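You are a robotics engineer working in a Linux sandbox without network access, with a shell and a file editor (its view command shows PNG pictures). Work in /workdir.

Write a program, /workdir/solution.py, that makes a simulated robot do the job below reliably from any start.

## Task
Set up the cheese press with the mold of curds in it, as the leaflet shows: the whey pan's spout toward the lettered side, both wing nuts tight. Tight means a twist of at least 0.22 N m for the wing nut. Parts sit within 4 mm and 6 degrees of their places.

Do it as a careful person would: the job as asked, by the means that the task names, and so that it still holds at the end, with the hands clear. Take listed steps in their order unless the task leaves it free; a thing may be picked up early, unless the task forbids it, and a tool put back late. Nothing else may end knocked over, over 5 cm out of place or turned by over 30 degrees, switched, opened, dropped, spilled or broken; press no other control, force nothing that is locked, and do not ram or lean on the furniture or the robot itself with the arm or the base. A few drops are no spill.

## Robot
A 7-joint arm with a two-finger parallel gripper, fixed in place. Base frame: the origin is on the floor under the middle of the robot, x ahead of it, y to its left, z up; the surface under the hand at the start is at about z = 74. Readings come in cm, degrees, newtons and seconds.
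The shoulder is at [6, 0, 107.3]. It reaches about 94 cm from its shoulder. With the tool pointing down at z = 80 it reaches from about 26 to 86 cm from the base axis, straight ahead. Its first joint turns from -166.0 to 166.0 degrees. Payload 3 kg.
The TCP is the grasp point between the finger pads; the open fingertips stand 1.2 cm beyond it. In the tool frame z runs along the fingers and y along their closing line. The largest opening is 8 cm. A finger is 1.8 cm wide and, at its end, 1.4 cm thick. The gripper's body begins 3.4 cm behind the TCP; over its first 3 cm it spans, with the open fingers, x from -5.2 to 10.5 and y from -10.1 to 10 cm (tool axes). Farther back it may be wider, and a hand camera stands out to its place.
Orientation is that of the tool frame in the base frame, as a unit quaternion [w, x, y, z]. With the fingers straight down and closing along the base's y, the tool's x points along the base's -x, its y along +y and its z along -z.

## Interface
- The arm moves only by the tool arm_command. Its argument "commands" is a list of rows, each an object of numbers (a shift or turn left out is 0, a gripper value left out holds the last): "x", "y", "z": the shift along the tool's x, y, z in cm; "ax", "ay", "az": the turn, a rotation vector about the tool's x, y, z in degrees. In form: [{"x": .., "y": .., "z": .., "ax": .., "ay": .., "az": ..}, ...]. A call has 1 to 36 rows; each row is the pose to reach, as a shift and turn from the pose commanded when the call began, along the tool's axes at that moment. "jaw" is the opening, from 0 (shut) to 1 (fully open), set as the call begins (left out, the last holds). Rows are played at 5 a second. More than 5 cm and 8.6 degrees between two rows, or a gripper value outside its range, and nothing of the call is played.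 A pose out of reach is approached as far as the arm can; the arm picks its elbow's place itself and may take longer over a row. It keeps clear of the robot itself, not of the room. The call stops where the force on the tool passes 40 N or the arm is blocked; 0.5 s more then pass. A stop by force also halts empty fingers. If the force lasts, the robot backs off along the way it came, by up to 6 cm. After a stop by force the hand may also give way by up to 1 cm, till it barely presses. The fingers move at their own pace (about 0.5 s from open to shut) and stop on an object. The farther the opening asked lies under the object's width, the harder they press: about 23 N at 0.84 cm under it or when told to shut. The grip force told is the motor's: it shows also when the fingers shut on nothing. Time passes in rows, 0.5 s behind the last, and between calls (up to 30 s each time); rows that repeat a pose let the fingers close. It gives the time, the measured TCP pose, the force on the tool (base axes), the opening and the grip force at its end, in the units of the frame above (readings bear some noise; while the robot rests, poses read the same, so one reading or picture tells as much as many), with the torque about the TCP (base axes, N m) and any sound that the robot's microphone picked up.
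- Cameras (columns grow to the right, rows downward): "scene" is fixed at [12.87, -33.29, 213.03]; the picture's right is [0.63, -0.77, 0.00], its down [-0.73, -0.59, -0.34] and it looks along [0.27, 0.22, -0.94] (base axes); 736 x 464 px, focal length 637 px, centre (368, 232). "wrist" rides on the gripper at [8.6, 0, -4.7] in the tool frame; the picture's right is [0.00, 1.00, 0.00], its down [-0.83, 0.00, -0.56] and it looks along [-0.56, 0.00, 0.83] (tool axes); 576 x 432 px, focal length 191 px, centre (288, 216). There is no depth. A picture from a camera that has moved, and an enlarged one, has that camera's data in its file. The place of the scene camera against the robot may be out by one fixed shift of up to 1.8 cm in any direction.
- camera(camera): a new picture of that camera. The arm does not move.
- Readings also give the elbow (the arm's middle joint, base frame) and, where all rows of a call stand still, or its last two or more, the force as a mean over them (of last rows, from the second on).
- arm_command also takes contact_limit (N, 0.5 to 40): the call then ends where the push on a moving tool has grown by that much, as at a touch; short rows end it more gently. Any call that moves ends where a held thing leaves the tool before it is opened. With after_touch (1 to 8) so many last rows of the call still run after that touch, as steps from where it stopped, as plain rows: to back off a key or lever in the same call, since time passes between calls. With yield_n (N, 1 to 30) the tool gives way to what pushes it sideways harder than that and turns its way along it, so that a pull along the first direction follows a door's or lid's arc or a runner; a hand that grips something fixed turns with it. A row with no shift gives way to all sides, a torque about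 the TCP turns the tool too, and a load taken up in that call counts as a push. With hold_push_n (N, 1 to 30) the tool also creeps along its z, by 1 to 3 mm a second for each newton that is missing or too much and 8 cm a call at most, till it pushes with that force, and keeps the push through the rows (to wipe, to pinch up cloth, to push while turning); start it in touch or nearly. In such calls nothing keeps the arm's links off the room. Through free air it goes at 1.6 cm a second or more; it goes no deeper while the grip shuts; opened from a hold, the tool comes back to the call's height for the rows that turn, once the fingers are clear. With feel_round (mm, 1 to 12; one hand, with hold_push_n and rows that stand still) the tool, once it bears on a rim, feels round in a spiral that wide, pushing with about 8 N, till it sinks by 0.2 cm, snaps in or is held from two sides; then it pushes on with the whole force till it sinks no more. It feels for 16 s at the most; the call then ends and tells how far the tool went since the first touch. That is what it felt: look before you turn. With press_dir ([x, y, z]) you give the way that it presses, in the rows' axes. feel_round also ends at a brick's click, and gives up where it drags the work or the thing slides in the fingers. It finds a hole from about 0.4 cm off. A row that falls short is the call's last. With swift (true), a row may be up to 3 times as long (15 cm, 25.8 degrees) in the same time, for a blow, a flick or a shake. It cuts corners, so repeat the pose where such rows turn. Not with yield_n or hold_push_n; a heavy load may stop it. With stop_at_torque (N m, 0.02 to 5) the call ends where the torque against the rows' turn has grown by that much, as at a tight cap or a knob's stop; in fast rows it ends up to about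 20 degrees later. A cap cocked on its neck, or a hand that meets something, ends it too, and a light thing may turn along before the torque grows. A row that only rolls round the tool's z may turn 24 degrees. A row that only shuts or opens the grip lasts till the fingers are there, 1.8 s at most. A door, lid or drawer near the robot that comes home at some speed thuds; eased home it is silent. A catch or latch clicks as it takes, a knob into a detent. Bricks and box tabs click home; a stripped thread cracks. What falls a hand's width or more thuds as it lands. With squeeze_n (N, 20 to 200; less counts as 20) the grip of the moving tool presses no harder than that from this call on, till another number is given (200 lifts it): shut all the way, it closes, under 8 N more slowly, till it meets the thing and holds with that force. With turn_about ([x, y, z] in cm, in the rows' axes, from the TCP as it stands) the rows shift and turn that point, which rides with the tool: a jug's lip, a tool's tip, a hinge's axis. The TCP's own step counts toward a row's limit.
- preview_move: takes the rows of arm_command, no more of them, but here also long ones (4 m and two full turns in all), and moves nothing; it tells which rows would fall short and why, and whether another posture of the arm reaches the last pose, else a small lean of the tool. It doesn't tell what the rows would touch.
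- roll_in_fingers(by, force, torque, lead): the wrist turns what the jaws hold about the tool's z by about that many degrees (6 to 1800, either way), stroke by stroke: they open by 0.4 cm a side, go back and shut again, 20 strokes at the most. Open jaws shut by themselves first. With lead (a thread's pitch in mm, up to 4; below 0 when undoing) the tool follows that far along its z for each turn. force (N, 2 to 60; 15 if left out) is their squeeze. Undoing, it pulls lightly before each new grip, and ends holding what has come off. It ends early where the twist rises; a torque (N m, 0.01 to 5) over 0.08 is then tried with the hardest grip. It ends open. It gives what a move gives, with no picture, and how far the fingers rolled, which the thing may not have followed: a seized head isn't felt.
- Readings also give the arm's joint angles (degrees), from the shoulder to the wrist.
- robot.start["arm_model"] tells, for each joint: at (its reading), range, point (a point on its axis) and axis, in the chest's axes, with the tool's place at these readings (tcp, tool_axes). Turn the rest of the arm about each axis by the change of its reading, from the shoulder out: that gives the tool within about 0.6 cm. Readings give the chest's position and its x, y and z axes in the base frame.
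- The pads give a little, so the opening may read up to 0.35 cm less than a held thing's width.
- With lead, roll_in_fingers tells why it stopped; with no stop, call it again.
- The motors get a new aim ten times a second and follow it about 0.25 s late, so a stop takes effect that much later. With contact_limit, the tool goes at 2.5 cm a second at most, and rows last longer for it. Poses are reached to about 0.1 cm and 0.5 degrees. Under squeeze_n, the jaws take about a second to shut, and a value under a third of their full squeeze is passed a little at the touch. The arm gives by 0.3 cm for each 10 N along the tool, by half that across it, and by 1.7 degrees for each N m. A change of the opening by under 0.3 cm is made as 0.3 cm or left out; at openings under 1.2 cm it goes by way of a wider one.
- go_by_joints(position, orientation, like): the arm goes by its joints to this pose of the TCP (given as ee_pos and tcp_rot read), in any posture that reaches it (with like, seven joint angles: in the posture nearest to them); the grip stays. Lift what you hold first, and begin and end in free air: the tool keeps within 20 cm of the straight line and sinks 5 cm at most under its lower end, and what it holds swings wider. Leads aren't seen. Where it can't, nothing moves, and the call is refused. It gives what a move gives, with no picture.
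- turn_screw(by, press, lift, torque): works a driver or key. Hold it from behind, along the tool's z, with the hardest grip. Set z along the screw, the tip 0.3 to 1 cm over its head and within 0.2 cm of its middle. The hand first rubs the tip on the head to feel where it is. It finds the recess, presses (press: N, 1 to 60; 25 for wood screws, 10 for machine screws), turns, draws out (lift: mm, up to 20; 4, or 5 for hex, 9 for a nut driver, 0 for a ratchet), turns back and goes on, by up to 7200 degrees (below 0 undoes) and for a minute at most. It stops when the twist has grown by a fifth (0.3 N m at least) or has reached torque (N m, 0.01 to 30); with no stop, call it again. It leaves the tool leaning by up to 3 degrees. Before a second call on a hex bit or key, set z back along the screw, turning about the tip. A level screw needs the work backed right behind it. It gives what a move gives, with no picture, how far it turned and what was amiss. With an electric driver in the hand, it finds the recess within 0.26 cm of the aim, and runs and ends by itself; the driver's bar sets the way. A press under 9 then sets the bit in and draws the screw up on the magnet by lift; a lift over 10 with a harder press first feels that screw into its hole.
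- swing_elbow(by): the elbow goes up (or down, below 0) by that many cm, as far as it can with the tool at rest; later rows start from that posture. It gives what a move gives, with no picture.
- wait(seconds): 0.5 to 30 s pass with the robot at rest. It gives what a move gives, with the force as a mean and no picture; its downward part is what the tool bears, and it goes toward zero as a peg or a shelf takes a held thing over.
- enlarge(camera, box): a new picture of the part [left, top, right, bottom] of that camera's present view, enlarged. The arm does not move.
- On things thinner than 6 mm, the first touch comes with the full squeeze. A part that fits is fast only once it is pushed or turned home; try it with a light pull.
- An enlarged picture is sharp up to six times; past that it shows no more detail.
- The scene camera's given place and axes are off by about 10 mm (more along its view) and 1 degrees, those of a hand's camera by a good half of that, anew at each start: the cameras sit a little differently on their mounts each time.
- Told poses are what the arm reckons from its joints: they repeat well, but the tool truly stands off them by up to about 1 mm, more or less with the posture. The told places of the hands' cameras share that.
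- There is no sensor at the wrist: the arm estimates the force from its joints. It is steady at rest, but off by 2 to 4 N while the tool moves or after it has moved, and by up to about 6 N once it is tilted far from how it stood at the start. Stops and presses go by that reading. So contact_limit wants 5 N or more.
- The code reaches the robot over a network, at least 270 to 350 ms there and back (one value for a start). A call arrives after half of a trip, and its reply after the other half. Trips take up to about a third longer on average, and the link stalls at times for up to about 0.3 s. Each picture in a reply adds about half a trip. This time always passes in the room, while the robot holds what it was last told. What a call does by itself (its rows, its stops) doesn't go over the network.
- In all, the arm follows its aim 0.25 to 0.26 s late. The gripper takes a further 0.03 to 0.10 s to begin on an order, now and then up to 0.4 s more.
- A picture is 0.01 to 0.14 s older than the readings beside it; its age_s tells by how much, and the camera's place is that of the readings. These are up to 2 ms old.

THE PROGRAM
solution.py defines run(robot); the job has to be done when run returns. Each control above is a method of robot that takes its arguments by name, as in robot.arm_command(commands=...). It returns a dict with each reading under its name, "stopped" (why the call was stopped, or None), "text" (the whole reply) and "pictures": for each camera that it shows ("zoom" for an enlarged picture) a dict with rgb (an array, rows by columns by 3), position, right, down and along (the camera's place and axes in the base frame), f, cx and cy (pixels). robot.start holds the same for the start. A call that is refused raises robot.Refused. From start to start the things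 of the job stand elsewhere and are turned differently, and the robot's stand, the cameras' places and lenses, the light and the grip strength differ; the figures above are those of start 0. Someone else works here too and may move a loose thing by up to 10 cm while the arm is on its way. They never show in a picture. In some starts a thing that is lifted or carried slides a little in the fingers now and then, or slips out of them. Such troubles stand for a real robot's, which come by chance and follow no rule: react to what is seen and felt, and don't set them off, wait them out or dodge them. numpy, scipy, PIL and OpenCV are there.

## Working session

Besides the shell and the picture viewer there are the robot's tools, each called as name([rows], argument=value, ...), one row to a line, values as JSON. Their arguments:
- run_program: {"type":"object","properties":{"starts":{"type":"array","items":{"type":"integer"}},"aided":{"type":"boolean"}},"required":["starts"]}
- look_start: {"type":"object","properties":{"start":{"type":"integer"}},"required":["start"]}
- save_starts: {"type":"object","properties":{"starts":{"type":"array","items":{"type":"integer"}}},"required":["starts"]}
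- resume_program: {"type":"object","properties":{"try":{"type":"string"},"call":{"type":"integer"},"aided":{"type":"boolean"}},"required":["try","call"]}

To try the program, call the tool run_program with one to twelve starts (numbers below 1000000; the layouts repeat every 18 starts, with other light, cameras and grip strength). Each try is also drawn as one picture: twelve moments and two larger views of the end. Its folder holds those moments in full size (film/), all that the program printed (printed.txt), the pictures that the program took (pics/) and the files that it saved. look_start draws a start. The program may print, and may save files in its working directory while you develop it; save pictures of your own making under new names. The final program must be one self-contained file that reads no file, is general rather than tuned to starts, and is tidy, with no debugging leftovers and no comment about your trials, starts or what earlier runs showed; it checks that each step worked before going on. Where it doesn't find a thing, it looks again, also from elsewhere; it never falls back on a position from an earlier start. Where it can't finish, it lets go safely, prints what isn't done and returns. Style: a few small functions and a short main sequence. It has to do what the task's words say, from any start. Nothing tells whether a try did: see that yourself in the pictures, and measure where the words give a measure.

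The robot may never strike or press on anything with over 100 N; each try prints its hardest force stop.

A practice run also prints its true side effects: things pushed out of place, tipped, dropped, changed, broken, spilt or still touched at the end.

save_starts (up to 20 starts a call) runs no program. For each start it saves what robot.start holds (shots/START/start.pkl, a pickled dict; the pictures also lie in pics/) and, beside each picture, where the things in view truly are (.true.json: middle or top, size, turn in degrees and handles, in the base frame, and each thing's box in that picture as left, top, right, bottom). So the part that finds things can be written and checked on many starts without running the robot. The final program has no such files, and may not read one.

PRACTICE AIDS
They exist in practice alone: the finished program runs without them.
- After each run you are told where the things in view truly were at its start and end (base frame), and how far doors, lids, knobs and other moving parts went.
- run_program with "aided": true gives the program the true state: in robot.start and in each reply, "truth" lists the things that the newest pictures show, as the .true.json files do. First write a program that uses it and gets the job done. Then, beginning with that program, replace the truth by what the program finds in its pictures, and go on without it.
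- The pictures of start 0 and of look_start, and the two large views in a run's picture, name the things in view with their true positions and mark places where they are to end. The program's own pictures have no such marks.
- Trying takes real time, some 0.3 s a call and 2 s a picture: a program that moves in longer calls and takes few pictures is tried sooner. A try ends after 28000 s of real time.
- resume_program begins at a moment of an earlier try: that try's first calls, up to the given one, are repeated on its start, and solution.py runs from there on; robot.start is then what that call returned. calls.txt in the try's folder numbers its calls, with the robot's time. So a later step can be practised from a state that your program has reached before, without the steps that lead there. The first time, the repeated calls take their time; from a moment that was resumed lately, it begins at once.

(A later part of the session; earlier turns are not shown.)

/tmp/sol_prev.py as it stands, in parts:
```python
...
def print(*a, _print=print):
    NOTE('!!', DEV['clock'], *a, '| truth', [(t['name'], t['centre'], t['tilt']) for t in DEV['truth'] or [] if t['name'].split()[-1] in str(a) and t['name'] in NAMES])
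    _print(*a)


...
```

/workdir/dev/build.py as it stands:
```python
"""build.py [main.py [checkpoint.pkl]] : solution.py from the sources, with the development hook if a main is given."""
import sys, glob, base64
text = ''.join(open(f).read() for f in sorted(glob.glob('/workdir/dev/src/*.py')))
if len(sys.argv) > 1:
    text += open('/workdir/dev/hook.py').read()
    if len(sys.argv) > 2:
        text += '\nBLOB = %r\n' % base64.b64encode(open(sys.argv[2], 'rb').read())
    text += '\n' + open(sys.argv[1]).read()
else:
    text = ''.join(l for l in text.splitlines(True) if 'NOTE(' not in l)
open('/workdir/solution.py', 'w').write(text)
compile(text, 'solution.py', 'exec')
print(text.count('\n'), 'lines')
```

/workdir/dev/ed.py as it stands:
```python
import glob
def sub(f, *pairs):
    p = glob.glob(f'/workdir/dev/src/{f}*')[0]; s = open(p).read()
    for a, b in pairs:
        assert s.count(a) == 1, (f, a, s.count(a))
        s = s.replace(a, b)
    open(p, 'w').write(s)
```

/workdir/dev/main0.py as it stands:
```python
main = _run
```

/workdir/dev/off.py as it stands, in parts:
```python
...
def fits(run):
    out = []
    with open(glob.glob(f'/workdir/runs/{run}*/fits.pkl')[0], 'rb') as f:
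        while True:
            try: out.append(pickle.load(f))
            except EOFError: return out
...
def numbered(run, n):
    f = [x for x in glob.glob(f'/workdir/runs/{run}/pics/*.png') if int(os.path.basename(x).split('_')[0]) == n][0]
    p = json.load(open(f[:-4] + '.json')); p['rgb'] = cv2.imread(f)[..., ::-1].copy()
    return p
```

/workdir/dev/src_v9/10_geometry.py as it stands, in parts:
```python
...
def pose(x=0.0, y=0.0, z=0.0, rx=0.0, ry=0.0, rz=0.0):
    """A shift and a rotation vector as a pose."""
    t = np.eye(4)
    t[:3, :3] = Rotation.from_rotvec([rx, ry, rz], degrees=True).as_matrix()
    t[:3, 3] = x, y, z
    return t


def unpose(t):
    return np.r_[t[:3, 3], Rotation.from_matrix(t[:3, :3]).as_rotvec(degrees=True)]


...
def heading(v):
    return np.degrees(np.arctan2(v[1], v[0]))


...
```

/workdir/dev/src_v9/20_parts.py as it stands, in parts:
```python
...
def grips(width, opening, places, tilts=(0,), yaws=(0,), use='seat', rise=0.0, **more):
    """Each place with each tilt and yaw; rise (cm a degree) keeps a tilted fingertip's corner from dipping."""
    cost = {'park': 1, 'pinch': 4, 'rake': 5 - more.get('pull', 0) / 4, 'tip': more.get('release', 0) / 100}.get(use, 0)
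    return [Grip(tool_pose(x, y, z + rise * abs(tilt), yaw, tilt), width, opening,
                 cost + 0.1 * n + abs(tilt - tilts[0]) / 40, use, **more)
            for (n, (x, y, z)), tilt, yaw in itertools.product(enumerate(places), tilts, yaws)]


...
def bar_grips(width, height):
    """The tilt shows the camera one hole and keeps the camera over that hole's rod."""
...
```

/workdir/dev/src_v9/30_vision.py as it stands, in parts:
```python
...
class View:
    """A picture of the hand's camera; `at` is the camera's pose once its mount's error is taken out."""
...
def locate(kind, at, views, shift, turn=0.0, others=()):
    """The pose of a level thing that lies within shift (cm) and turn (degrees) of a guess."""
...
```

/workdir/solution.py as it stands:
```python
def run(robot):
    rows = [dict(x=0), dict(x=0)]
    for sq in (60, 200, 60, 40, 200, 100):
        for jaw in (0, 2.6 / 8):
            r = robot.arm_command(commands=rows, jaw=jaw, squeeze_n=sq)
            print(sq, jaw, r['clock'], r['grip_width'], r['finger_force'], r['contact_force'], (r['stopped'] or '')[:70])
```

View /workdir/dev/a.png

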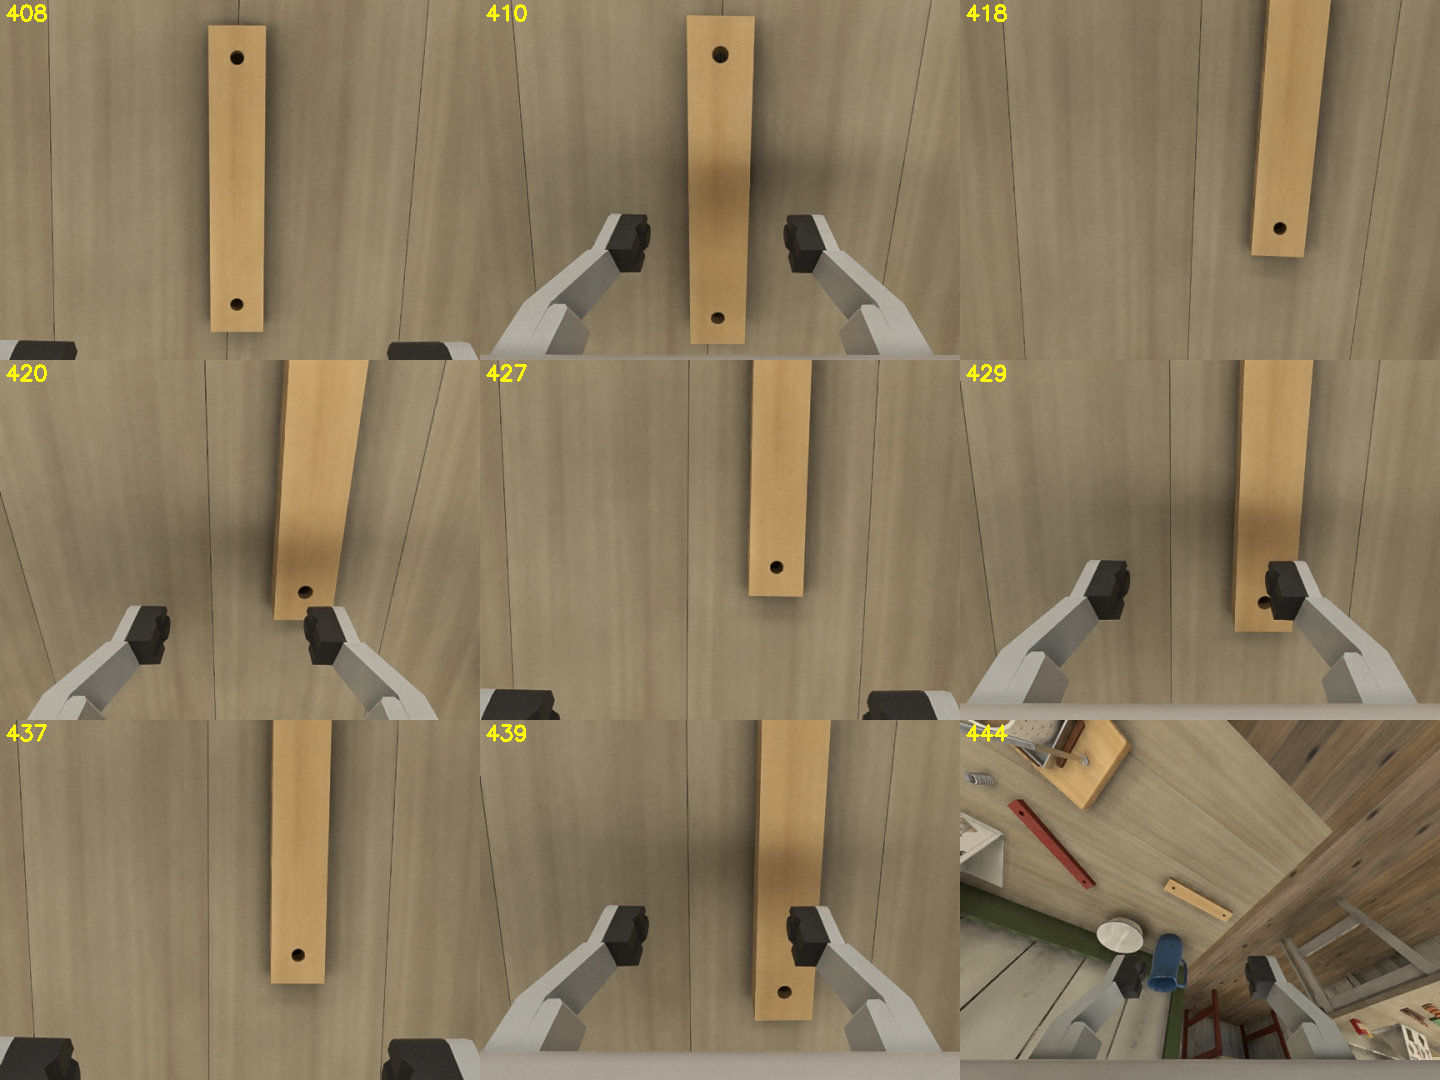

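```bash
cd /workdir/dev; grep -m1 -o "mount \[.*" <(tac ../runs/061_start136/log.txt); cat > t43.py <<'E'
from off import *
mount = fits('061_start136')[-1]['mount']
for n in 408, 410, 418, 420, 427, 429, 437, 439:
    v = View(numbered('058_start136', n), mount, 6.2)
    out = []
    for dx in (0.5, 1.5, 2.5):
        at = pose(*v.tool[:2, 3], TABLE, rz=heading(v.tool[:2, 0])) @ pose(-dx)
        a, q = locate(PRESSURE_BAR, at, [v], *((1.5, 12) if v.tool[2, 3] > 90 else (0.5, 4)))
        out.append((round(q, 2), unpose(inv(at) @ a)[[0, 1, 5]]))
    print(n, out)
E
python3 t43.py
```

```text
mount [ 0.2   0.09 -0.19  0.34  0.3  -0.37]
408 [(1.0, array([0.04, 0.16, 0.17])), (1.0, array([1.04, 0.16, 0.17])), (1.0, array([2.04, 0.16, 0.17]))]
410 [(0.98, array([-0.02, -0.04, -0.3 ])), (0.81, array([ 0.05, -0.04, -0.31])), (0.81, array([ 0.17, -0.03, -0.31]))]
418 [(0.42, array([-0.9 , -1.6 , -1.96])), (0.4, array([-0.98, -1.52, -1.56])), (0.38, array([ 0.27, -1.53, -1.56]))]
420 [(0.42, array([ 0.48, -0.27, -0.17])), (0.41, array([ 0.46, -0.26, -0.16])), (0.44, array([ 0.3 , -0.26, -0.16]))]
427 [(0.45, array([ 1.2 ,  0.22, -0.45])), (0.45, array([ 1.76,  0.22, -0.45])), (0.42, array([ 1.16,  0.24, -0.46]))]
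429 [(0.73, array([-0.09, -0.22, -0.48])), (0.67, array([ 0.5 , -0.21, -0.48])), (0.67, array([ 0.48, -0.2 , -0.48]))]
437 [(0.45, array([0.09, 0.17, 0.04])), (0.45, array([1.03, 0.17, 0.04])), (0.45, array([1.76, 0.17, 0.04]))]
439 [(0.48, array([ 0.08, -0.16, -0.12])), (0.49, array([ 0.3 , -0.16, -0.13])), (0.45, array([ 0.39, -0.15, -0.13]))]
```

```bash
cd /workdir/dev; python3 - <<'E'
from ed import sub
sub('20', ("(0, 12, -12, 24, 36)))\nPUSHER", "(0, 12, -12, 24, 36)), vivid=0.75)\nPUSHER"),
 ("""              0, (-0.65, 0.24, -0.08), 2.2, 1.9, grips(5.4, 7.8, [(0, 0, 3.8)], (0, 12, -12, 24, -24, 36, 48)))""",
  """              0, (-0.65, 0.24, -0.08), 2.2, 1.9,
              grips(5.4, 7.8, [(0, 0, 3.8)], (0, 12, -12, 24, -24, 36, 48)), vivid=0.75)"""),
 ("bar_grips(4.2, 1.7))", "bar_grips(4.2, 1.7), vivid=1.35)"),
 ("bar_grips(3.0, 1.65))", "bar_grips(3.0, 1.65), vivid=1.35)"))
E
cd /workdir; awk 'length>120' dev/src/*.py; cp -r dev/src dev/src_v10; python3 dev/build.py dev/main0.py
```

```text
1787 lines
```

run_program(starts=[146,147,148,149,150,151,152,153,154,155,156,157], aided=true)

```text
start 146: the program ran to its end; ended at 1358 s after 619 calls; force stops 0; side effects: none; picture: runs/069_start146/film.png
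truly, at the start (base frame, cm): cheese press middle [50.6, 43.0, 85.5], turned 131.0 degrees; whey pan middle [24.5, 51.9, 75.0], turned 72.0 degrees; cheese mold middle [53.6, 15.0, 78.1], turned -151.0 degrees; follower disc middle [70.9, 10.3, 75.6], turned 74.0 degrees; pusher block middle [13.2, 71.6, 76.2], turned -20.0 degrees; pressure bar middle [29.3, 68.9, 74.9], turned -44.0 degrees; press spring middle [59.2, 55.3, 75.7], turned 62.0 degrees; press spring middle [48.0, 27.4, 75.7], turned -171.0 degrees; top bar middle [36.9, 78.1, 74.8], turned 138.0 degrees; wing nut middle [78.6, 27.8, 75.2], turned -71.0 degrees; wing nut middle [69.3, 33.0, 75.2], turned -81.0 degrees
truly, at the end (base frame, cm): cheese press middle [50.6, 43.0, 85.5], turned 131.0 degrees; whey pan middle [52.1, 44.4, 78.4], turned 132.0 degrees; cheese mold middle [50.8, 43.3, 81.8], turned -94.0 degrees; follower disc middle [50.9, 43.3, 84.8], turned 131.0 degrees; pusher block middle [50.9, 43.3, 86.7], turned -52.0 degrees; pressure bar middle [50.8, 43.3, 89.8], turned -49.0 degrees; press spring middle [44.6, 50.5, 92.4], turned 145.0 degrees; press spring middle [57.1, 36.3, 92.4], turned -173.0 degrees; top bar middle [50.9, 43.4, 94.9], turned -49.0 degrees; wing nut middle [57.0, 36.0, 96.9], turned -59.0 degrees; wing nut middle [44.6, 50.4, 96.9], turned -129.0 degrees
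Again: the arm did not arrive (stopped in row 3: the held thing left the tool; the commanded pose is now the measured one).
Again: the arm did not arrive (stopped in row 10: the held thing left the tool; the commanded pose is now the measured one).
Again: the arm did not arrive (stopped in row 10: the held thing left the tool; the commanded pose is now the measured one).
The press is set up and both wing nuts are tight.

start 147: the program ran to its end; ended at 1287 s after 596 calls; force stops 0; side effects: none; picture: runs/069_start147/film.png
truly, at the start (base frame, cm): cheese press middle [22.3, 41.4, 85.5], turned -37.0 degrees; whey pan middle [7.9, 59.4, 75.0], turned -48.0 degrees; cheese mold middle [40.3, 24.9, 78.1], turned 115.0 degrees; follower disc middle [56.0, 16.5, 75.6], turned -11.0 degrees; pusher block middle [1.0, 73.4, 76.2], turned -33.0 degrees; pressure bar middle [12.1, 73.1, 74.9], turned -42.0 degrees; press spring middle [24.5, 60.4, 75.7], turned 139.0 degrees; press spring middle [38.0, 64.2, 75.7], turned 95.0 degrees; top bar middle [27.8, 77.8, 74.8], turned -48.0 degrees; wing nut middle [66.8, 21.4, 75.2], turned 25.0 degrees; wing nut middle [53.4, 36.6, 75.2], turned 126.0 degrees
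truly, at the end (base frame, cm): cheese press middle [22.0, 41.2, 85.5], turned -37.0 degrees; whey pan middle [20.9, 39.6, 78.4], turned -37.0 degrees; cheese mold middle [21.9, 41.0, 81.8], turned 156.0 degrees; follower disc middle [21.9, 41.1, 84.8], turned 42.0 degrees; pusher block middle [21.9, 41.2, 86.7], turned -71.0 degrees; pressure bar middle [21.9, 41.0, 89.8], turned -37.0 degrees; press spring middle [29.4, 35.3, 92.4], turned 116.0 degrees; top bar middle [21.8, 41.1, 94.9], turned 143.0 degrees; wing nut middle [29.4, 35.3, 96.9], turned 104.0 degrees; wing nut middle [14.2, 46.7, 96.9], turned -118.0 degrees
The press is set up and both wing nuts are tight.

start 148: the program ran to its end; ended at 1598 s after 727 calls; force stops 0; side effects: none; picture: runs/069_start148/film.png
truly, at the start (base frame, cm): cheese press middle [36.8, 33.0, 85.5], turned -44.0 degrees; whey pan middle [18.7, 47.8, 75.0], turned -31.0 degrees; cheese mold middle [57.5, 22.0, 78.1], turned -26.0 degrees; follower disc middle [56.8, 3.0, 75.6], turned -53.0 degrees; pusher block middle [5.1, 57.0, 76.2], turned -135.0 degrees; pressure bar middle [29.2, 63.1, 74.9], turned -72.0 degrees; press spring middle [33.3, 20.2, 75.7], turned 168.0 degrees; press spring middle [76.0, 2.2, 75.7], turned -33.0 degrees; top bar middle [50.2, 56.3, 74.8], turned -155.0 degrees; wing nut middle [54.0, 36.9, 75.2], turned -154.0 degrees
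truly, at the end (base frame, cm): cheese press middle [36.8, 33.0, 85.5], turned -44.0 degrees; whey pan middle [35.4, 31.6, 78.4], turned -44.0 degrees; cheese mold middle [36.6, 32.8, 81.8], turned 76.0 degrees; follower disc middle [36.6, 32.9, 84.8], turned 8.0 degrees; pusher block middle [36.6, 32.9, 86.7], turned -164.0 degrees; pressure bar middle [36.5, 32.8, 89.8], turned -44.0 degrees; press spring middle [43.2, 26.2, 92.4], turned 169.0 degrees; press spring middle [29.8, 39.2, 92.4], turned 29.0 degrees; top bar middle [36.5, 32.8, 94.9], turned -45.0 degrees; wing nut middle [43.4, 26.2, 96.9], turned -148.0 degrees; wing nut middle [29.8, 39.4, 96.9], turned 147.0 degrees
Again: the arm did not arrive (stopped in row 3: the held thing left the tool; the commanded pose is now the measured one).
Again: the arm did not arrive (stopped in row 4: the held thing left the tool; the commanded pose is now the measured one).
Again: the arm did not arrive (stopped in row 6: the held thing left the tool; the commanded pose is now the measured one).
The press is set up and both wing nuts are tight.

start 149: the program ran to its end; ended at 1200 s after 561 calls; force stops 0; side effects: none; picture: runs/069_start149/film.png
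truly, at the start (base frame, cm): cheese press middle [35.5, 46.6, 85.5], turned -67.0 degrees; whey pan middle [7.5, 64.5, 75.0], turned 160.0 degrees; cheese mold middle [49.3, 23.3, 78.1], turned -50.0 degrees; follower disc middle [56.4, 11.3, 75.6], turned -22.0 degrees; pusher block middle [-0.2, 76.0, 76.2], turned 41.0 degrees; pressure bar middle [19.3, 73.9, 74.9], turned -50.0 degrees; press spring middle [28.6, 29.2, 75.7], turned 98.0 degrees; press spring middle [42.7, 61.8, 75.7], turned 137.0 degrees; top bar middle [35.9, 78.4, 74.8], turned -22.0 degrees; wing nut middle [60.2, 27.8, 75.2], turned -53.0 degrees; wing nut middle [59.9, 37.5, 75.2], turned 63.0 degrees
truly, at the end (base frame, cm): cheese press middle [35.6, 46.6, 85.5], turned -68.0 degrees; whey pan middle [33.7, 45.9, 78.4], turned -68.0 degrees; cheese mold middle [35.3, 46.4, 81.8], turned -26.0 degrees; follower disc middle [35.4, 46.5, 84.8], turned 30.0 degrees; pusher block middle [35.4, 46.6, 86.7], turned 3.0 degrees; pressure bar middle [35.3, 46.5, 89.8], turned -67.0 degrees; press spring middle [31.7, 55.1, 92.4], turned 105.0 degrees; press spring middle [38.8, 37.7, 92.4], turned 158.0 degrees; top bar middle [35.2, 46.4, 94.9], turned -68.0 degrees; wing nut middle [31.7, 55.3, 96.9], turned -41.0 degrees; wing nut middle [38.9, 37.7, 96.9], turned -135.0 degrees
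Again: the top bar is not where it was.
The press is set up and both wing nuts are tight.

start 150: the program ran to its end; ended at 1380 s after 614 calls; force stops 0; side effects: none; picture: runs/069_start150/film.png
truly, at the start (base frame, cm): cheese press middle [50.2, -6.4, 85.5], turned -17.0 degrees; whey pan middle [38.5, 24.6, 75.0], turned -83.0 degrees; cheese mold middle [37.1, -45.4, 78.1], turned -97.0 degrees; follower disc middle [54.2, -36.6, 75.6], turned 52.0 degrees; pusher block middle [45.7, 43.2, 76.2], turned 133.0 degrees; pressure bar middle [53.4, 25.2, 74.9], turned -77.0 degrees; press spring middle [32.5, -20.9, 75.7], turned 66.0 degrees; press spring middle [65.6, -33.6, 75.7], turned 168.0 degrees; top bar middle [64.0, 25.9, 74.8], turned 81.0 degrees; wing nut middle [38.7, -23.6, 75.2], turned 65.0 degrees; wing nut middle [52.4, -23.1, 75.2], turned -160.0 degrees
truly, at the end (base frame, cm): cheese press middle [50.2, -6.4, 85.5], turned -17.0 degrees; whey pan middle [49.7, -8.2, 78.4], turned -17.0 degrees; cheese mold middle [50.1, -6.6, 81.8], turned -57.0 degrees; follower disc middle [50.2, -6.6, 84.8], turned 77.0 degrees; pusher block middle [50.3, -6.6, 86.7], turned 90.0 degrees; pressure bar middle [50.1, -6.5, 89.8], turned 163.0 degrees; top bar middle [50.2, -6.5, 94.9], turned -16.0 degrees; wing nut middle [41.1, -3.9, 96.9], turned 171.0 degrees; wing nut middle [59.3, -9.3, 96.9], turned 77.0 degrees
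Again: the arm did not arrive (stopped in row 5: the held thing left the tool; the commanded pose is now the measured one).
The press is set up and both wing nuts are tight.

start 151: the program ran to its end; ended at 1565 s after 679 calls; force stops 0; side effects: none; picture: runs/069_start151/film.png
truly, at the start (base frame, cm): cheese press middle [40.0, 41.8, 85.5], turned -50.0 degrees; whey pan middle [14.8, 55.0, 75.0], turned 60.0 degrees; cheese mold middle [60.5, 21.9, 78.1], turned -128.0 degrees; follower disc middle [65.6, 2.4, 75.6], turned -101.0 degrees; pusher block middle [43.5, 76.2, 76.2], turned 148.0 degrees; pressure bar middle [15.7, 74.1, 74.9], turned -52.0 degrees; press spring middle [57.9, 42.9, 75.7], turned -58.0 degrees; press spring middle [71.1, 12.2, 75.7], turned 57.0 degrees; top bar middle [30.7, 70.5, 74.8], turned -48.0 degrees; wing nut middle [59.5, 51.2, 75.2], turned 35.0 degrees; wing nut middle [75.9, 15.5, 75.2], turned -170.0 degrees
truly, at the end (base frame, cm): cheese press middle [40.0, 41.8, 85.5], turned -50.0 degrees; whey pan middle [38.5, 40.6, 78.4], turned -50.0 degrees; cheese mold middle [39.8, 41.7, 81.8], turned -91.0 degrees; follower disc middle [39.9, 41.8, 84.8], turned -32.0 degrees; pusher block middle [39.9, 41.7, 86.7], turned -20.0 degrees; pressure bar middle [39.8, 41.7, 89.8], turned -50.0 degrees; press spring middle [45.8, 34.3, 92.4], turned -47.0 degrees; press spring middle [33.6, 48.7, 92.4], turned 112.0 degrees; top bar middle [39.7, 41.6, 94.9], turned -50.0 degrees; wing nut middle [33.7, 48.9, 96.9], turned -40.0 degrees; wing nut middle [45.9, 34.4, 96.9], turned 37.0 degrees
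Again: the arm did not arrive (stopped in row 3: the held thing left the tool; the commanded pose is now the measured one).
Again: the arm did not arrive (stopped in row 3: the held thing left the tool; the commanded pose is now the measured one).
Again: the arm did not arrive (stopped in row 7: the held thing left the tool; the commanded pose is now the measured one).
Again: a wing nut jams on its rod.
The press is set up and both wing nuts are tight.

start 152: the program ran to its end; ended at 1252 s after 575 calls; force stops 0; side effects: none; picture: runs/069_start152/film.png
truly, at the start (base frame, cm): cheese press middle [42.5, 28.3, 85.5], turned 138.0 degrees; whey pan middle [16.0, 43.9, 75.0], turned -85.0 degrees; cheese mold middle [63.0, 11.2, 78.1], turned 154.0 degrees; follower disc middle [71.0, -7.0, 75.6], turned -139.0 degrees; pusher block middle [51.9, 62.3, 76.2], turned 58.0 degrees; pressure bar middle [27.4, 55.7, 74.9], turned 137.0 degrees; press spring middle [76.2, 15.0, 75.7], turned 178.0 degrees; press spring middle [59.3, 31.1, 75.7], turned -139.0 degrees; top bar middle [39.6, 57.1, 74.8], turned -46.0 degrees; wing nut middle [59.2, 21.6, 75.2], turned -125.0 degrees; wing nut middle [55.4, -1.8, 75.2], turned -68.0 degrees
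truly, at the end (base frame, cm): cheese press middle [42.5, 28.3, 85.5], turned 138.0 degrees; whey pan middle [43.8, 29.8, 78.4], turned 138.0 degrees; cheese mold middle [42.7, 28.5, 81.8], turned 112.0 degrees; follower disc middle [42.8, 28.5, 84.8], turned -62.0 degrees; pusher block middle [42.8, 28.5, 86.7], turned 61.0 degrees; pressure bar middle [42.6, 28.5, 89.8], turned 138.0 degrees; press spring middle [35.6, 34.9, 92.4], turned -150.0 degrees; press spring middle [49.6, 22.3, 92.4], turned -151.0 degrees; top bar middle [42.7, 28.6, 94.9], turned -42.0 degrees; wing nut middle [35.6, 34.8, 96.9], turned 47.0 degrees; wing nut middle [49.7, 22.1, 96.9], turned -73.0 degrees
Again: the spring is not where it was.
The press is set up and both wing nuts are tight.

start 153: the program ran to its end; ended at 1275 s after 554 calls; force stops 0; side effects: none; picture: runs/069_start153/film.png
truly, at the start (base frame, cm): cheese press middle [55.6, -3.8, 85.5], turned 51.0 degrees; whey pan middle [45.0, 22.5, 75.0], turned -84.0 degrees; cheese mold middle [38.7, -31.6, 78.1], turned -151.0 degrees; follower disc middle [58.4, -31.6, 75.6], turned -80.0 degrees; pusher block middle [43.7, 38.1, 76.2], turned 134.0 degrees; pressure bar middle [60.0, 27.7, 74.9], turned -92.0 degrees; press spring middle [35.8, -19.2, 75.7], turned -19.0 degrees; press spring middle [51.9, -44.5, 75.7], turned 22.0 degrees; top bar middle [68.5, 25.3, 74.8], turned 101.0 degrees; wing nut middle [78.8, 8.1, 75.2], turned 42.0 degrees; wing nut middle [68.2, -29.1, 75.2], turned -78.0 degrees; leaflet middle [85.0, -34.4, 87.3], turned -96.0 degrees
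truly, at the end (base frame, cm): cheese press middle [55.6, -3.8, 85.5], turned 51.0 degrees; whey pan middle [57.2, -5.1, 78.4], turned 51.0 degrees; cheese mold middle [55.8, -4.0, 81.9], turned -116.0 degrees; follower disc middle [55.8, -4.0, 84.8], turned -44.0 degrees; pusher block middle [55.8, -4.0, 86.8], turned 98.0 degrees; pressure bar middle [55.8, -3.9, 89.9], turned -129.0 degrees; press spring middle [61.8, 3.4, 92.5], turned 73.0 degrees; top bar middle [55.9, -4.0, 95.0], turned 51.0 degrees; wing nut middle [47.3, 37.4, 74.8], turned -17.0 degrees; wing nut middle [49.9, -11.4, 97.1], turned 154.0 degrees
 not arrive (stopped in row 7: the held thing left the tool; the commanded pose is now the measured one).
Again: the wing nut is not where it was.
Again: the arm did not arrive (stopped in row 5: the force on the tool changed by as much as was asked; the commanded pose now lies on the row's line, as far along as the tool got).
Again: the arm did not arrive (stopped in row 5: the force on the tool changed by as much as was asked; the commanded pose now lies on the row's line, as far along as the tool got).
Again: the arm did not arrive (stopped in row 5: the force on the tool changed by as much as was asked; the commanded pose now lies on the row's line, as far along as the tool got).
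Again: the arm did not arrive (stopped in row 5: the force on the tool changed by as much as was asked; the commanded pose now lies on the row's line, as far along as the tool got).
Again: the arm did not arrive (stopped in row 5: the force on the tool changed by as much as was asked; the commanded pose now lies on the row's line, as far along as the tool got).
Again: the arm did not arrive (stopped in row 5: the force on the tool changed by as much as was asked; the commanded pose now lies on the row's line, as far along as the tool got).
Again: the arm did not arrive (stopped in row 5: the force on the tool changed by as much as was asked; the commanded pose now lies on the row's line, as far along as the tool got).
Again: the arm did not arrive (stopped in row 6: the force on the tool changed by as much as was asked; the commanded pose now lies on the row's line, as far along as the tool got).
Again: the arm did not arrive (stopped in row 5: the force on the tool changed by as much as was asked; the commanded pose now lies on the row's line, as far along as the tool got).
Again: the arm did not arrive (stopped in row 5: the force on the tool changed by as much as was asked; the commanded pose now lies on the row's line, as far along as the tool got).
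Again: the arm did not arrive (stopped in row 5: the force on the tool changed by as much as was asked; the commanded pose now lies on the row's line, as far along as the tool got).
Again: the arm did not arrive (stopped in row 31: the held thing left the tool; the commanded pose is now the measured one).
Again: the arm did not arrive (stopped in row 5: the force on the tool changed by as much as was asked; the commanded pose now lies on the row's line, as far along as the tool got).
Not done: the wing nut is not in its place.

start 154: the program ran to its end; ended at 1248 s after 566 calls; force stops 0; side effects: none; picture: runs/069_start154/film.png
truly, at the start (base frame, cm): cheese press middle [59.4, 1.7, 85.5], turned -106.0 degrees; whey pan middle [53.6, 35.0, 75.0], turned 139.0 degrees; cheese mold middle [53.4, -30.8, 78.1], turned -32.0 degrees; follower disc middle [75.8, -41.7, 75.6], turned 156.0 degrees; pusher block middle [88.1, 28.1, 76.2], turned -16.0 degrees; pressure bar middle [71.1, 40.4, 74.9], turned 92.0 degrees; press spring middle [79.7, -28.9, 75.7], turned 111.0 degrees; press spring middle [77.2, -7.3, 75.7], turned 132.0 degrees; top bar middle [85.2, 7.7, 74.8], turned -124.0 degrees; wing nut middle [56.4, -48.6, 75.2], turned 110.0 degrees; wing nut middle [51.8, -18.6, 75.2], turned 117.0 degrees
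truly, at the end (base frame, cm): cheese press middle [59.4, 1.7, 85.5], turned -106.0 degrees; whey pan middle [57.6, 2.1, 78.4], turned -106.0 degrees; cheese mold middle [59.2, 1.7, 81.8], turned 28.0 degrees; follower disc middle [59.2, 1.7, 84.8], turned -145.0 degrees; pusher block middle [59.1, 1.7, 86.7], turned 148.0 degrees; pressure bar middle [59.2, 1.8, 89.8], turned -106.0 degrees; press spring middle [56.7, -7.3, 92.4], turned 126.0 degrees; press spring middle [61.8, 10.8, 92.4], turned 145.0 degrees; top bar middle [59.2, 1.9, 94.9], turned 75.0 degrees; wing nut middle [56.6, -7.4, 96.9], turned 169.0 degrees; wing nut middle [61.8, 10.9, 96.9], turned 97.0 degrees
Again: the arm did not arrive (stopped in row 4: the held thing left the tool; the commanded pose is now the measured one).
The press is set up and both wing nuts are tight.

start 155: the program ran to its end; ended at 1139 s after 548 calls; force stops 0; side effects: none; picture: runs/069_start155/film.png
truly, at the start (base frame, cm): cheese press middle [45.1, 50.7, 85.5], turned -144.0 degrees; whey pan middle [18.3, 58.5, 75.0], turned -101.0 degrees; cheese mold middle [52.6, 31.4, 78.1], turned -147.0 degrees; follower disc middle [60.8, 9.2, 75.6], turned -36.0 degrees; pusher block middle [8.9, 71.7, 76.2], turned 66.0 degrees; pressure bar middle [21.3, 78.8, 74.9], turned -48.0 degrees; press spring middle [66.6, 23.9, 75.7], turned 178.0 degrees; press spring middle [63.1, 42.4, 75.7], turned 119.0 degrees; top bar middle [34.5, 75.4, 74.8], turned -49.0 degrees; wing nut middle [33.5, 64.7, 75.2], turned 8.0 degrees; wing nut middle [68.4, 46.5, 75.2], turned 140.0 degrees
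truly, at the end (base frame, cm): cheese press middle [45.1, 50.7, 85.5], turned -144.0 degrees; whey pan middle [44.1, 52.2, 78.4], turned -144.0 degrees; cheese mold middle [45.0, 50.9, 81.8], turned -126.0 degrees; follower disc middle [45.0, 51.0, 84.8], turned 0.0 degrees; pusher block middle [45.0, 51.0, 86.7], turned 26.0 degrees; pressure bar middle [45.0, 50.8, 89.8], turned 36.0 degrees; press spring middle [37.3, 45.4, 92.4], turned -147.0 degrees; top bar middle [45.1, 50.9, 94.9], turned 35.0 degrees; wing nut middle [52.7, 56.4, 96.9], turned 82.0 degrees; wing nut middle [37.2, 45.4, 96.9], turned 51.0 degrees
The press is set up and both wing nuts are tight.

start 156: the program ran to its end; ended at 1210 s after 550 calls; force stops 0; side effects: none; picture: runs/069_start156/film.png
truly, at the start (base frame, cm): cheese press middle [34.8, 45.7, 85.5], turned -133.0 degrees; whey pan middle [13.4, 57.4, 75.0], turned -167.0 degrees; cheese mold middle [47.5, 23.9, 78.1], turned -86.0 degrees; follower disc middle [57.8, 6.8, 75.6], turned -37.0 degrees; pusher block middle [2.3, 71.3, 76.2], turned 71.0 degrees; pressure bar middle [23.1, 72.9, 74.9], turned -46.0 degrees; press spring middle [55.1, 32.9, 75.7], turned 77.0 degrees; press spring middle [46.6, 41.1, 75.7], turned -156.0 degrees; top bar middle [48.0, 65.5, 74.8], turned 135.0 degrees; wing nut middle [36.6, 29.8, 75.2], turned -123.0 degrees; wing nut middle [53.3, 45.0, 75.2], turned 155.0 degrees
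truly, at the end (base frame, cm): cheese press middle [34.8, 45.7, 85.5], turned -133.0 degrees; whey pan middle [33.4, 47.1, 78.4], turned -133.0 degrees; cheese mold middle [34.6, 45.9, 81.8], turned -54.0 degrees; follower disc middle [34.5, 46.0, 84.8], turned 10.0 degrees; pusher block middle [34.5, 46.0, 86.7], turned 29.0 degrees; pressure bar middle [34.6, 46.0, 89.8], turned -133.0 degrees; press spring middle [40.8, 52.9, 92.4], turned 94.0 degrees; press spring middle [28.1, 38.9, 92.4], turned 177.0 degrees; top bar middle [34.5, 46.0, 94.9], turned 47.0 degrees; wing nut middle [41.0, 52.9, 96.9], turned 141.0 degrees; wing nut middle [28.1, 38.9, 96.9], turned -123.0 degrees
Again: the pressure bar is not where it was.
The press is set up and both wing nuts are tight.

start 157: the program ran to its end; ended at 1330 s after 602 calls; force stops 0; side effects: none; picture: runs/069_start157/film.png
truly, at the start (base frame, cm): cheese press middle [47.2, 1.0, 85.5], turned -87.0 degrees; whey pan middle [42.0, 28.0, 75.0], turned -6.0 degrees; cheese mold middle [37.5, -23.9, 78.1], turned -121.0 degrees; follower disc middle [51.2, -43.2, 75.6], turned 68.0 degrees; pusher block middle [64.7, 24.7, 76.2], turned -112.0 degrees; pressure bar middle [55.6, 28.0, 74.9], turned -90.0 degrees; press spring middle [63.5, -2.4, 75.7], turned 110.0 degrees; press spring middle [61.6, -25.0, 75.7], turned -109.0 degrees; top bar middle [53.7, 49.7, 74.8], turned 7.0 degrees; wing nut middle [61.1, -20.0, 75.2], turned 11.0 degrees; wing nut middle [55.0, -29.0, 75.2], turned -85.0 degrees
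truly, at the end (base frame, cm): cheese press middle [47.2, 1.0, 85.5], turned -87.0 degrees; whey pan middle [45.3, 0.9, 78.4], turned -87.0 degrees; cheese mold middle [47.0, 1.0, 81.8], turned 2.0 degrees; follower disc middle [47.0, 1.0, 84.8], turned 146.0 degrees; pusher block middle [47.0, 1.1, 86.7], turned -124.0 degrees; pressure bar middle [46.9, 1.1, 89.8], turned -87.0 degrees; top bar middle [46.8, 1.0, 94.9], turned 93.0 degrees; wing nut middle [47.5, -8.5, 96.9], turned -159.0 degrees; wing nut middle [46.4, 10.5, 96.9], turned -163.0 degrees
Again: the mold is not where it was.
Again: the arm did not arrive (stopped in row 7: the held thing left the tool; the commanded pose is now the measured one).
The press is set up and both wing nuts are tight.
```

```bash
cd /workdir; python3 dev/rep.py 069 | cut -c1-210
```

```text
== 069_start146 layout 2 real ['1201']
   seats 0.02 0.09 -0.02 0.01 -0.03 -0.3 -0.3 -0.04 -0.04 -0.08 | twists 0.79@95.79 0.66@95.75 0.5@95.75 | strokes 26 | parks 1 rakes 1 | seeks ['pusher block', 'pressure bar', 'wing nut']
   !! 298.3 Again: the arm did not arrive (stopped in row 3: the held thing left the tool). 
   SOUND    #191 392s  -17  88 -59] stopped in row 10: the held thing left the tool; the command ['heard: thud']
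   !! 391.8 Again: the arm did not arrive (stopped in row 10: the held thing left the tool). 
   SOUND    #413 867s  87 35 65 84] stopped in row 10: the held thing left the tool; the command ['heard: thud']
   !! 866.8 Again: the arm did not arrive (stopped in row 10: the held thing left the tool). 
== 069_start147 layout 3 real ['1069']
   seats 0.01 0.08 0.02 0.04 0.01 -0.3 -0.3 -0.1 -0.05 -0.06 | twists 0.25@95.94 0.72@95.77 0.19@95.77 0.78@95.73 0.57@95.74 1.1@95.7 | strokes 30 | parks 0 rakes 0 | seeks []
   SOUND    REFUSED g    REFUSED go_by_joints it found no way there; nothing moved
== 069_start148 layout 4 real ['1379']
   seats 0.02 0.06 -0.0 0.01 0.04 -0.3 -0.3 -0.04 0.03 0.0 | twists 0.83@95.82 0.67@95.76 0.87@95.74 0.9@95.74 | strokes 28 | parks 4 rakes 0 | seeks ['mold', 'wing nut', 'wing nut', 'wing nut', 'wing nut', 'wi
   !! 196.4 Again: the arm did not arrive (stopped in row 3: the held thing left the tool). 
   !! 807.2 Again: the arm did not arrive (stopped in row 4: the held thing left the tool). 
   !! 851.9 Again: the arm did not arrive (stopped in row 6: the held thing left the tool). 
    FIND wing nut LYING2 [51.55 33.85] 48 err 0.07 TRUE [([51.5, 33.8, 75.2], 180), ([29.8, 39.5, 97.1], 0)] 0
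    FIND wing nut LYING2 [ 5.22 57.65] 1 err 0.06 TRUE [([5.2, 57.6, 75.2], 180)] 0
    FIND wing nut LYING1 [ 8.46 61.4 ] -179 err 0.21 TRUE [([8.4, 61.2, 74.7], 116)] 0
== 069_start149 layout 5 real ['1121']
   seats 0.02 0.08 0.01 0.05 0.02 -0.3 -0.3 -0.04 -0.03 -0.0 | twists 0.9@95.83 0.57@95.75 0.78@95.74 | strokes 26 | parks 0 rakes 1 | seeks ['top bar']
   !! 539.1 Again: the top bar is not where it was. | truth [('pressure bar', [35.3, 46.5, 89.9], 0), ('top bar', [34.9, 72.8, 74.8], 0)]
== 069_start150 layout 6 real ['1201']
   seats 0.02 0.07 0.66 0.04 0.05 0.02 -0.3 -0.3 -0.04 0.04 0.01 | twists 0.6@95.82 0.83@95.79 0.79@95.77 | strokes 26 | parks 1 rakes 0 | seeks ['spring', 'spring']
    FIND pusher block  [45.57 43.16] 0 err 99.0
   !! 445.8 Again: the arm did not arrive (stopped in row 5: the held thing left the tool). 
    FIND spring LYING0 [ 68.02 -35.67] 56 err 0.2 TRUE [([32.5, -20.9, 75.7], 0), ([68.2, -35.6, 75.0], 90)] 0
== 069_start151 layout 7 real ['1343']
   seats 0.03 0.11 -0.05 -0.04 0.04 -0.3 -0.3 -0.04 -0.08 -0.04 | twists 0.37@96.24 0.7@95.8 0.53@95.76 1.0@95.75 | strokes 26 | parks 2 rakes 0 | seeks ['follower disc', 'pusher block', 'wing nut', 'wing nut',
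    FIND press  [40.85 41.88] -48 err 1.07
   !! 261.1 Again: the arm did not arrive (stopped in row 3: the held thing left the tool). 
   !! 356.2 Again: the arm did not arrive (stopped in row 3: the held thing left the tool). 
   SOUND    #399 870s    3  65 -55] stopped in row 7: the held thing left the tool; the commande ['heard: thud']
   !! 870.4 Again: the arm did not arrive (stopped in row 7: the held thing left the tool). 
    FIND wing nut LYING2 [49.56 22.1 ] -6 err 0.06 TRUE [([33.7, 48.9, 97.1], 0), ([49.5, 22.1, 75.2], 180)] 0
    FIND wing nut LYING1 [10.99 67.75] -136 err 0.05 TRUE [([33.7, 48.9, 97.1], 0), ([11.0, 67.7, 74.7], 116)] 0
   !! 1154.8 Again: a wing nut jams on its rod. | truth [('wing nut', [33.7, 48.9, 97.1], 0), ('wing nut', [46.0, 34.4, 97.4], 0)]
== 069_start152 layout 8 real ['1102']
   seats 0.02 0.07 -0.01 0.06 0.01 -0.3 -0.3 -0.09 0.01 0.01 | twists 0.7@95.8 1.04@95.73 0.83@95.73 | strokes 26 | parks 1 rakes 0 | seeks ['spring']
   !! 394.4 Again: the spring is not where it was. | truth [('press spring', [81.2, 18.6, 75.7], 0), ('press spring', [59.3, 31.1, 75.7], 0)]
== 069_start153 layout 9 real ['867']
   seats 0.11 0.1 0.01 0.01 0.05 -0.3 -0.3 -0.03 0.01 | twists  | strokes 9 | parks 2 rakes 0 | seeks ['wing nut', 'wing nut', 'wing nut']
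   SOUND    #367 774s    1  60  24] stopped in row 7: the held thing left the tool; the commande ['heard: thud']
   !! 773.5 Again: the arm did not arrive (stopped in row 7: the held thing left the tool). 
   !! 780.8 Again: the wing nut is not where it was. | truth [('wing nut', [81.2, 22.4, 74.8], 106), ('wing nut', [49.9, -11.4, 97.1], 0)]
    FIND wing nut LYING1 [81.57 22.25] 52 err 0.4 TRUE [([81.2, 22.4, 74.8], 106), ([49.9, -11.4, 97.1], 0)] 0
   !! 812.6 Again: the arm did not arrive (stopped in row 5: the force on the tool changed by as much as was asked; the commanded pose now lies on the row's line, as far along as the tool got).
   !! 836.8 Again: the arm did not arrive (stopped in row 5: the force on the tool changed by as much as was asked; the commanded pose now lies on the row's line, as far along as the tool got).
   !! 860.4 Again: the arm did not arrive (stopped in row 5: the force on the tool changed by as much as was asked; the commanded pose now lies on the row's line, as far along as the tool got).
   !! 893.5 Again: the arm did not arrive (stopped in row 5: the force on the tool changed by as much as was asked; the commanded pose now lies on the row's line, as far along as the tool got).
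   !! 927.5 Again: the arm did not arrive (stopped in row 5: the force on the tool changed by as much as was asked; the commanded pose now lies on the row's line, as far along as the tool got).
   !! 951.1 Again: the arm did not arrive (stopped in row 5: the force on the tool changed by as much as was asked; the commanded pose now lies on the row's line, as far along as the tool got).
   !! 984.2 Again: the arm did not arrive (stopped in row 5: the force on the tool changed by as much as was asked; the commanded pose now lies on the row's line, as far along as the tool got).
   !! 1018.8 Again: the arm did not arrive (stopped in row 6: the force on the tool changed by as much as was asked; the commanded pose now lies on the row's line, as far along as the tool got)
   !! 1052.2 Again: the arm did not arrive (stopped in row 5: the force on the tool changed by as much as was asked; the commanded pose now lies on the row's line, as far along as the tool got)
   !! 1085.0 Again: the arm did not arrive (stopped in row 5: the force on the tool changed by as much as was asked; the commanded pose now lies on the row's line, as far along as the tool got)
   !! 1117.5 Again: the arm did not arrive (stopped in row 5: the force on the tool changed by as much as was asked; the commanded pose now lies on the row's line, as far along as the tool got)
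    FIND wing nut LYING1 [49.47 38.19] 103 err 0.32 TRUE [([49.2, 38.0, 74.8], 106), ([49.9, -11.4, 97.1], 0)] 0
   !! 1232.9 Again: the arm did not arrive (stopped in row 31: the held thing left the tool). 
    FIND wing nut LYING1 [47.47 37.67] 162 err 0.33 TRUE [([47.3, 37.4, 74.8], 106), ([49.9, -11.4, 97.1], 0)] 0
   !! 1267.8 Again: the arm did not arrive (stopped in row 5: the force on the tool changed by as much as was asked; the commanded pose now lies on the row's line, as far along as the tool got)
   !! 1267.8 Not done: the wing nut is not in its place. | truth [('wing nut', [47.3, 37.4, 74.8], 106), ('wing nut', [49.9, -11.4, 97.1], 0)]
== 069_start154 layout 10 real ['1108']
   seats -0.04 0.12 -0.02 0.03 0.01 -0.3 -0.3 -0.3 -0.11 -0.04 | twists 0.85@95.79 0.69@95.77 0.61@95.75 | strokes 26 | parks 0 rakes 0 | seeks ['pressure bar']
   !! 367.7 Again: the arm did not arrive (stopped in row 4: the held thing left the tool). 
== 069_start155 layout 11 real ['1045']
   seats 0.12 0.07 -0.03 0.01 0.03 -0.3 -0.3 -0.0 -0.03 -0.01 | twists 0.28@95.77 0.88@95.82 0.74@95.72 0.71@95.81 | strokes 27 | parks 0 rakes 0 | seeks []
== 069_start156 layout 12 real ['1127']
   seats 0.04 0.08 0.01 0.02 0.03 -0.3 -0.3 -0.07 -0.04 -0.02 | twists 0.74@95.82 0.65@95.76 0.83@95.75 | strokes 26 | parks 0 rakes 0 | seeks ['pressure bar']
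    FIND press  [35.34 44.47] -132 err 1.58
   !! 366.4 Again: the pressure bar is not where it was. | truth [('cheese press', [34.8, 45.7, 85.5], 0), ('pressure bar', [17.0, 73.5, 74.9], 0), ('top bar', [48.0, 65.5, 74.8], 0)]
== 069_start157 layout 13 real ['1215']
   seats 0.02 0.1 0.0 0.06 0.04 -0.3 -0.3 0.01 -0.01 0.07 | twists 0.84@95.78 0.69@95.82 0.61@95.71 | strokes 26 | parks 1 rakes 0 | seeks ['mold', 'wing nut', 'wing nut']
   !! 181.3 Again: the mold is not where it was. | truth [('cheese mold', [34.9, -33.5, 78.1], 0)]
   SOUND    #377 798s    0  56  35] stopped in row 7: the held thing left the tool; the commande ['heard: thud']
   !! 798.5 Again: the arm did not arrive (stopped in row 7: the held thing left the tool). 
    FIND wing nut LYING1 [ 48.22 -17.61] -160 err 0.4 TRUE [([48.3, -18.0, 74.8], 106), ([46.4, 10.5, 97.1], 0)] 0
```

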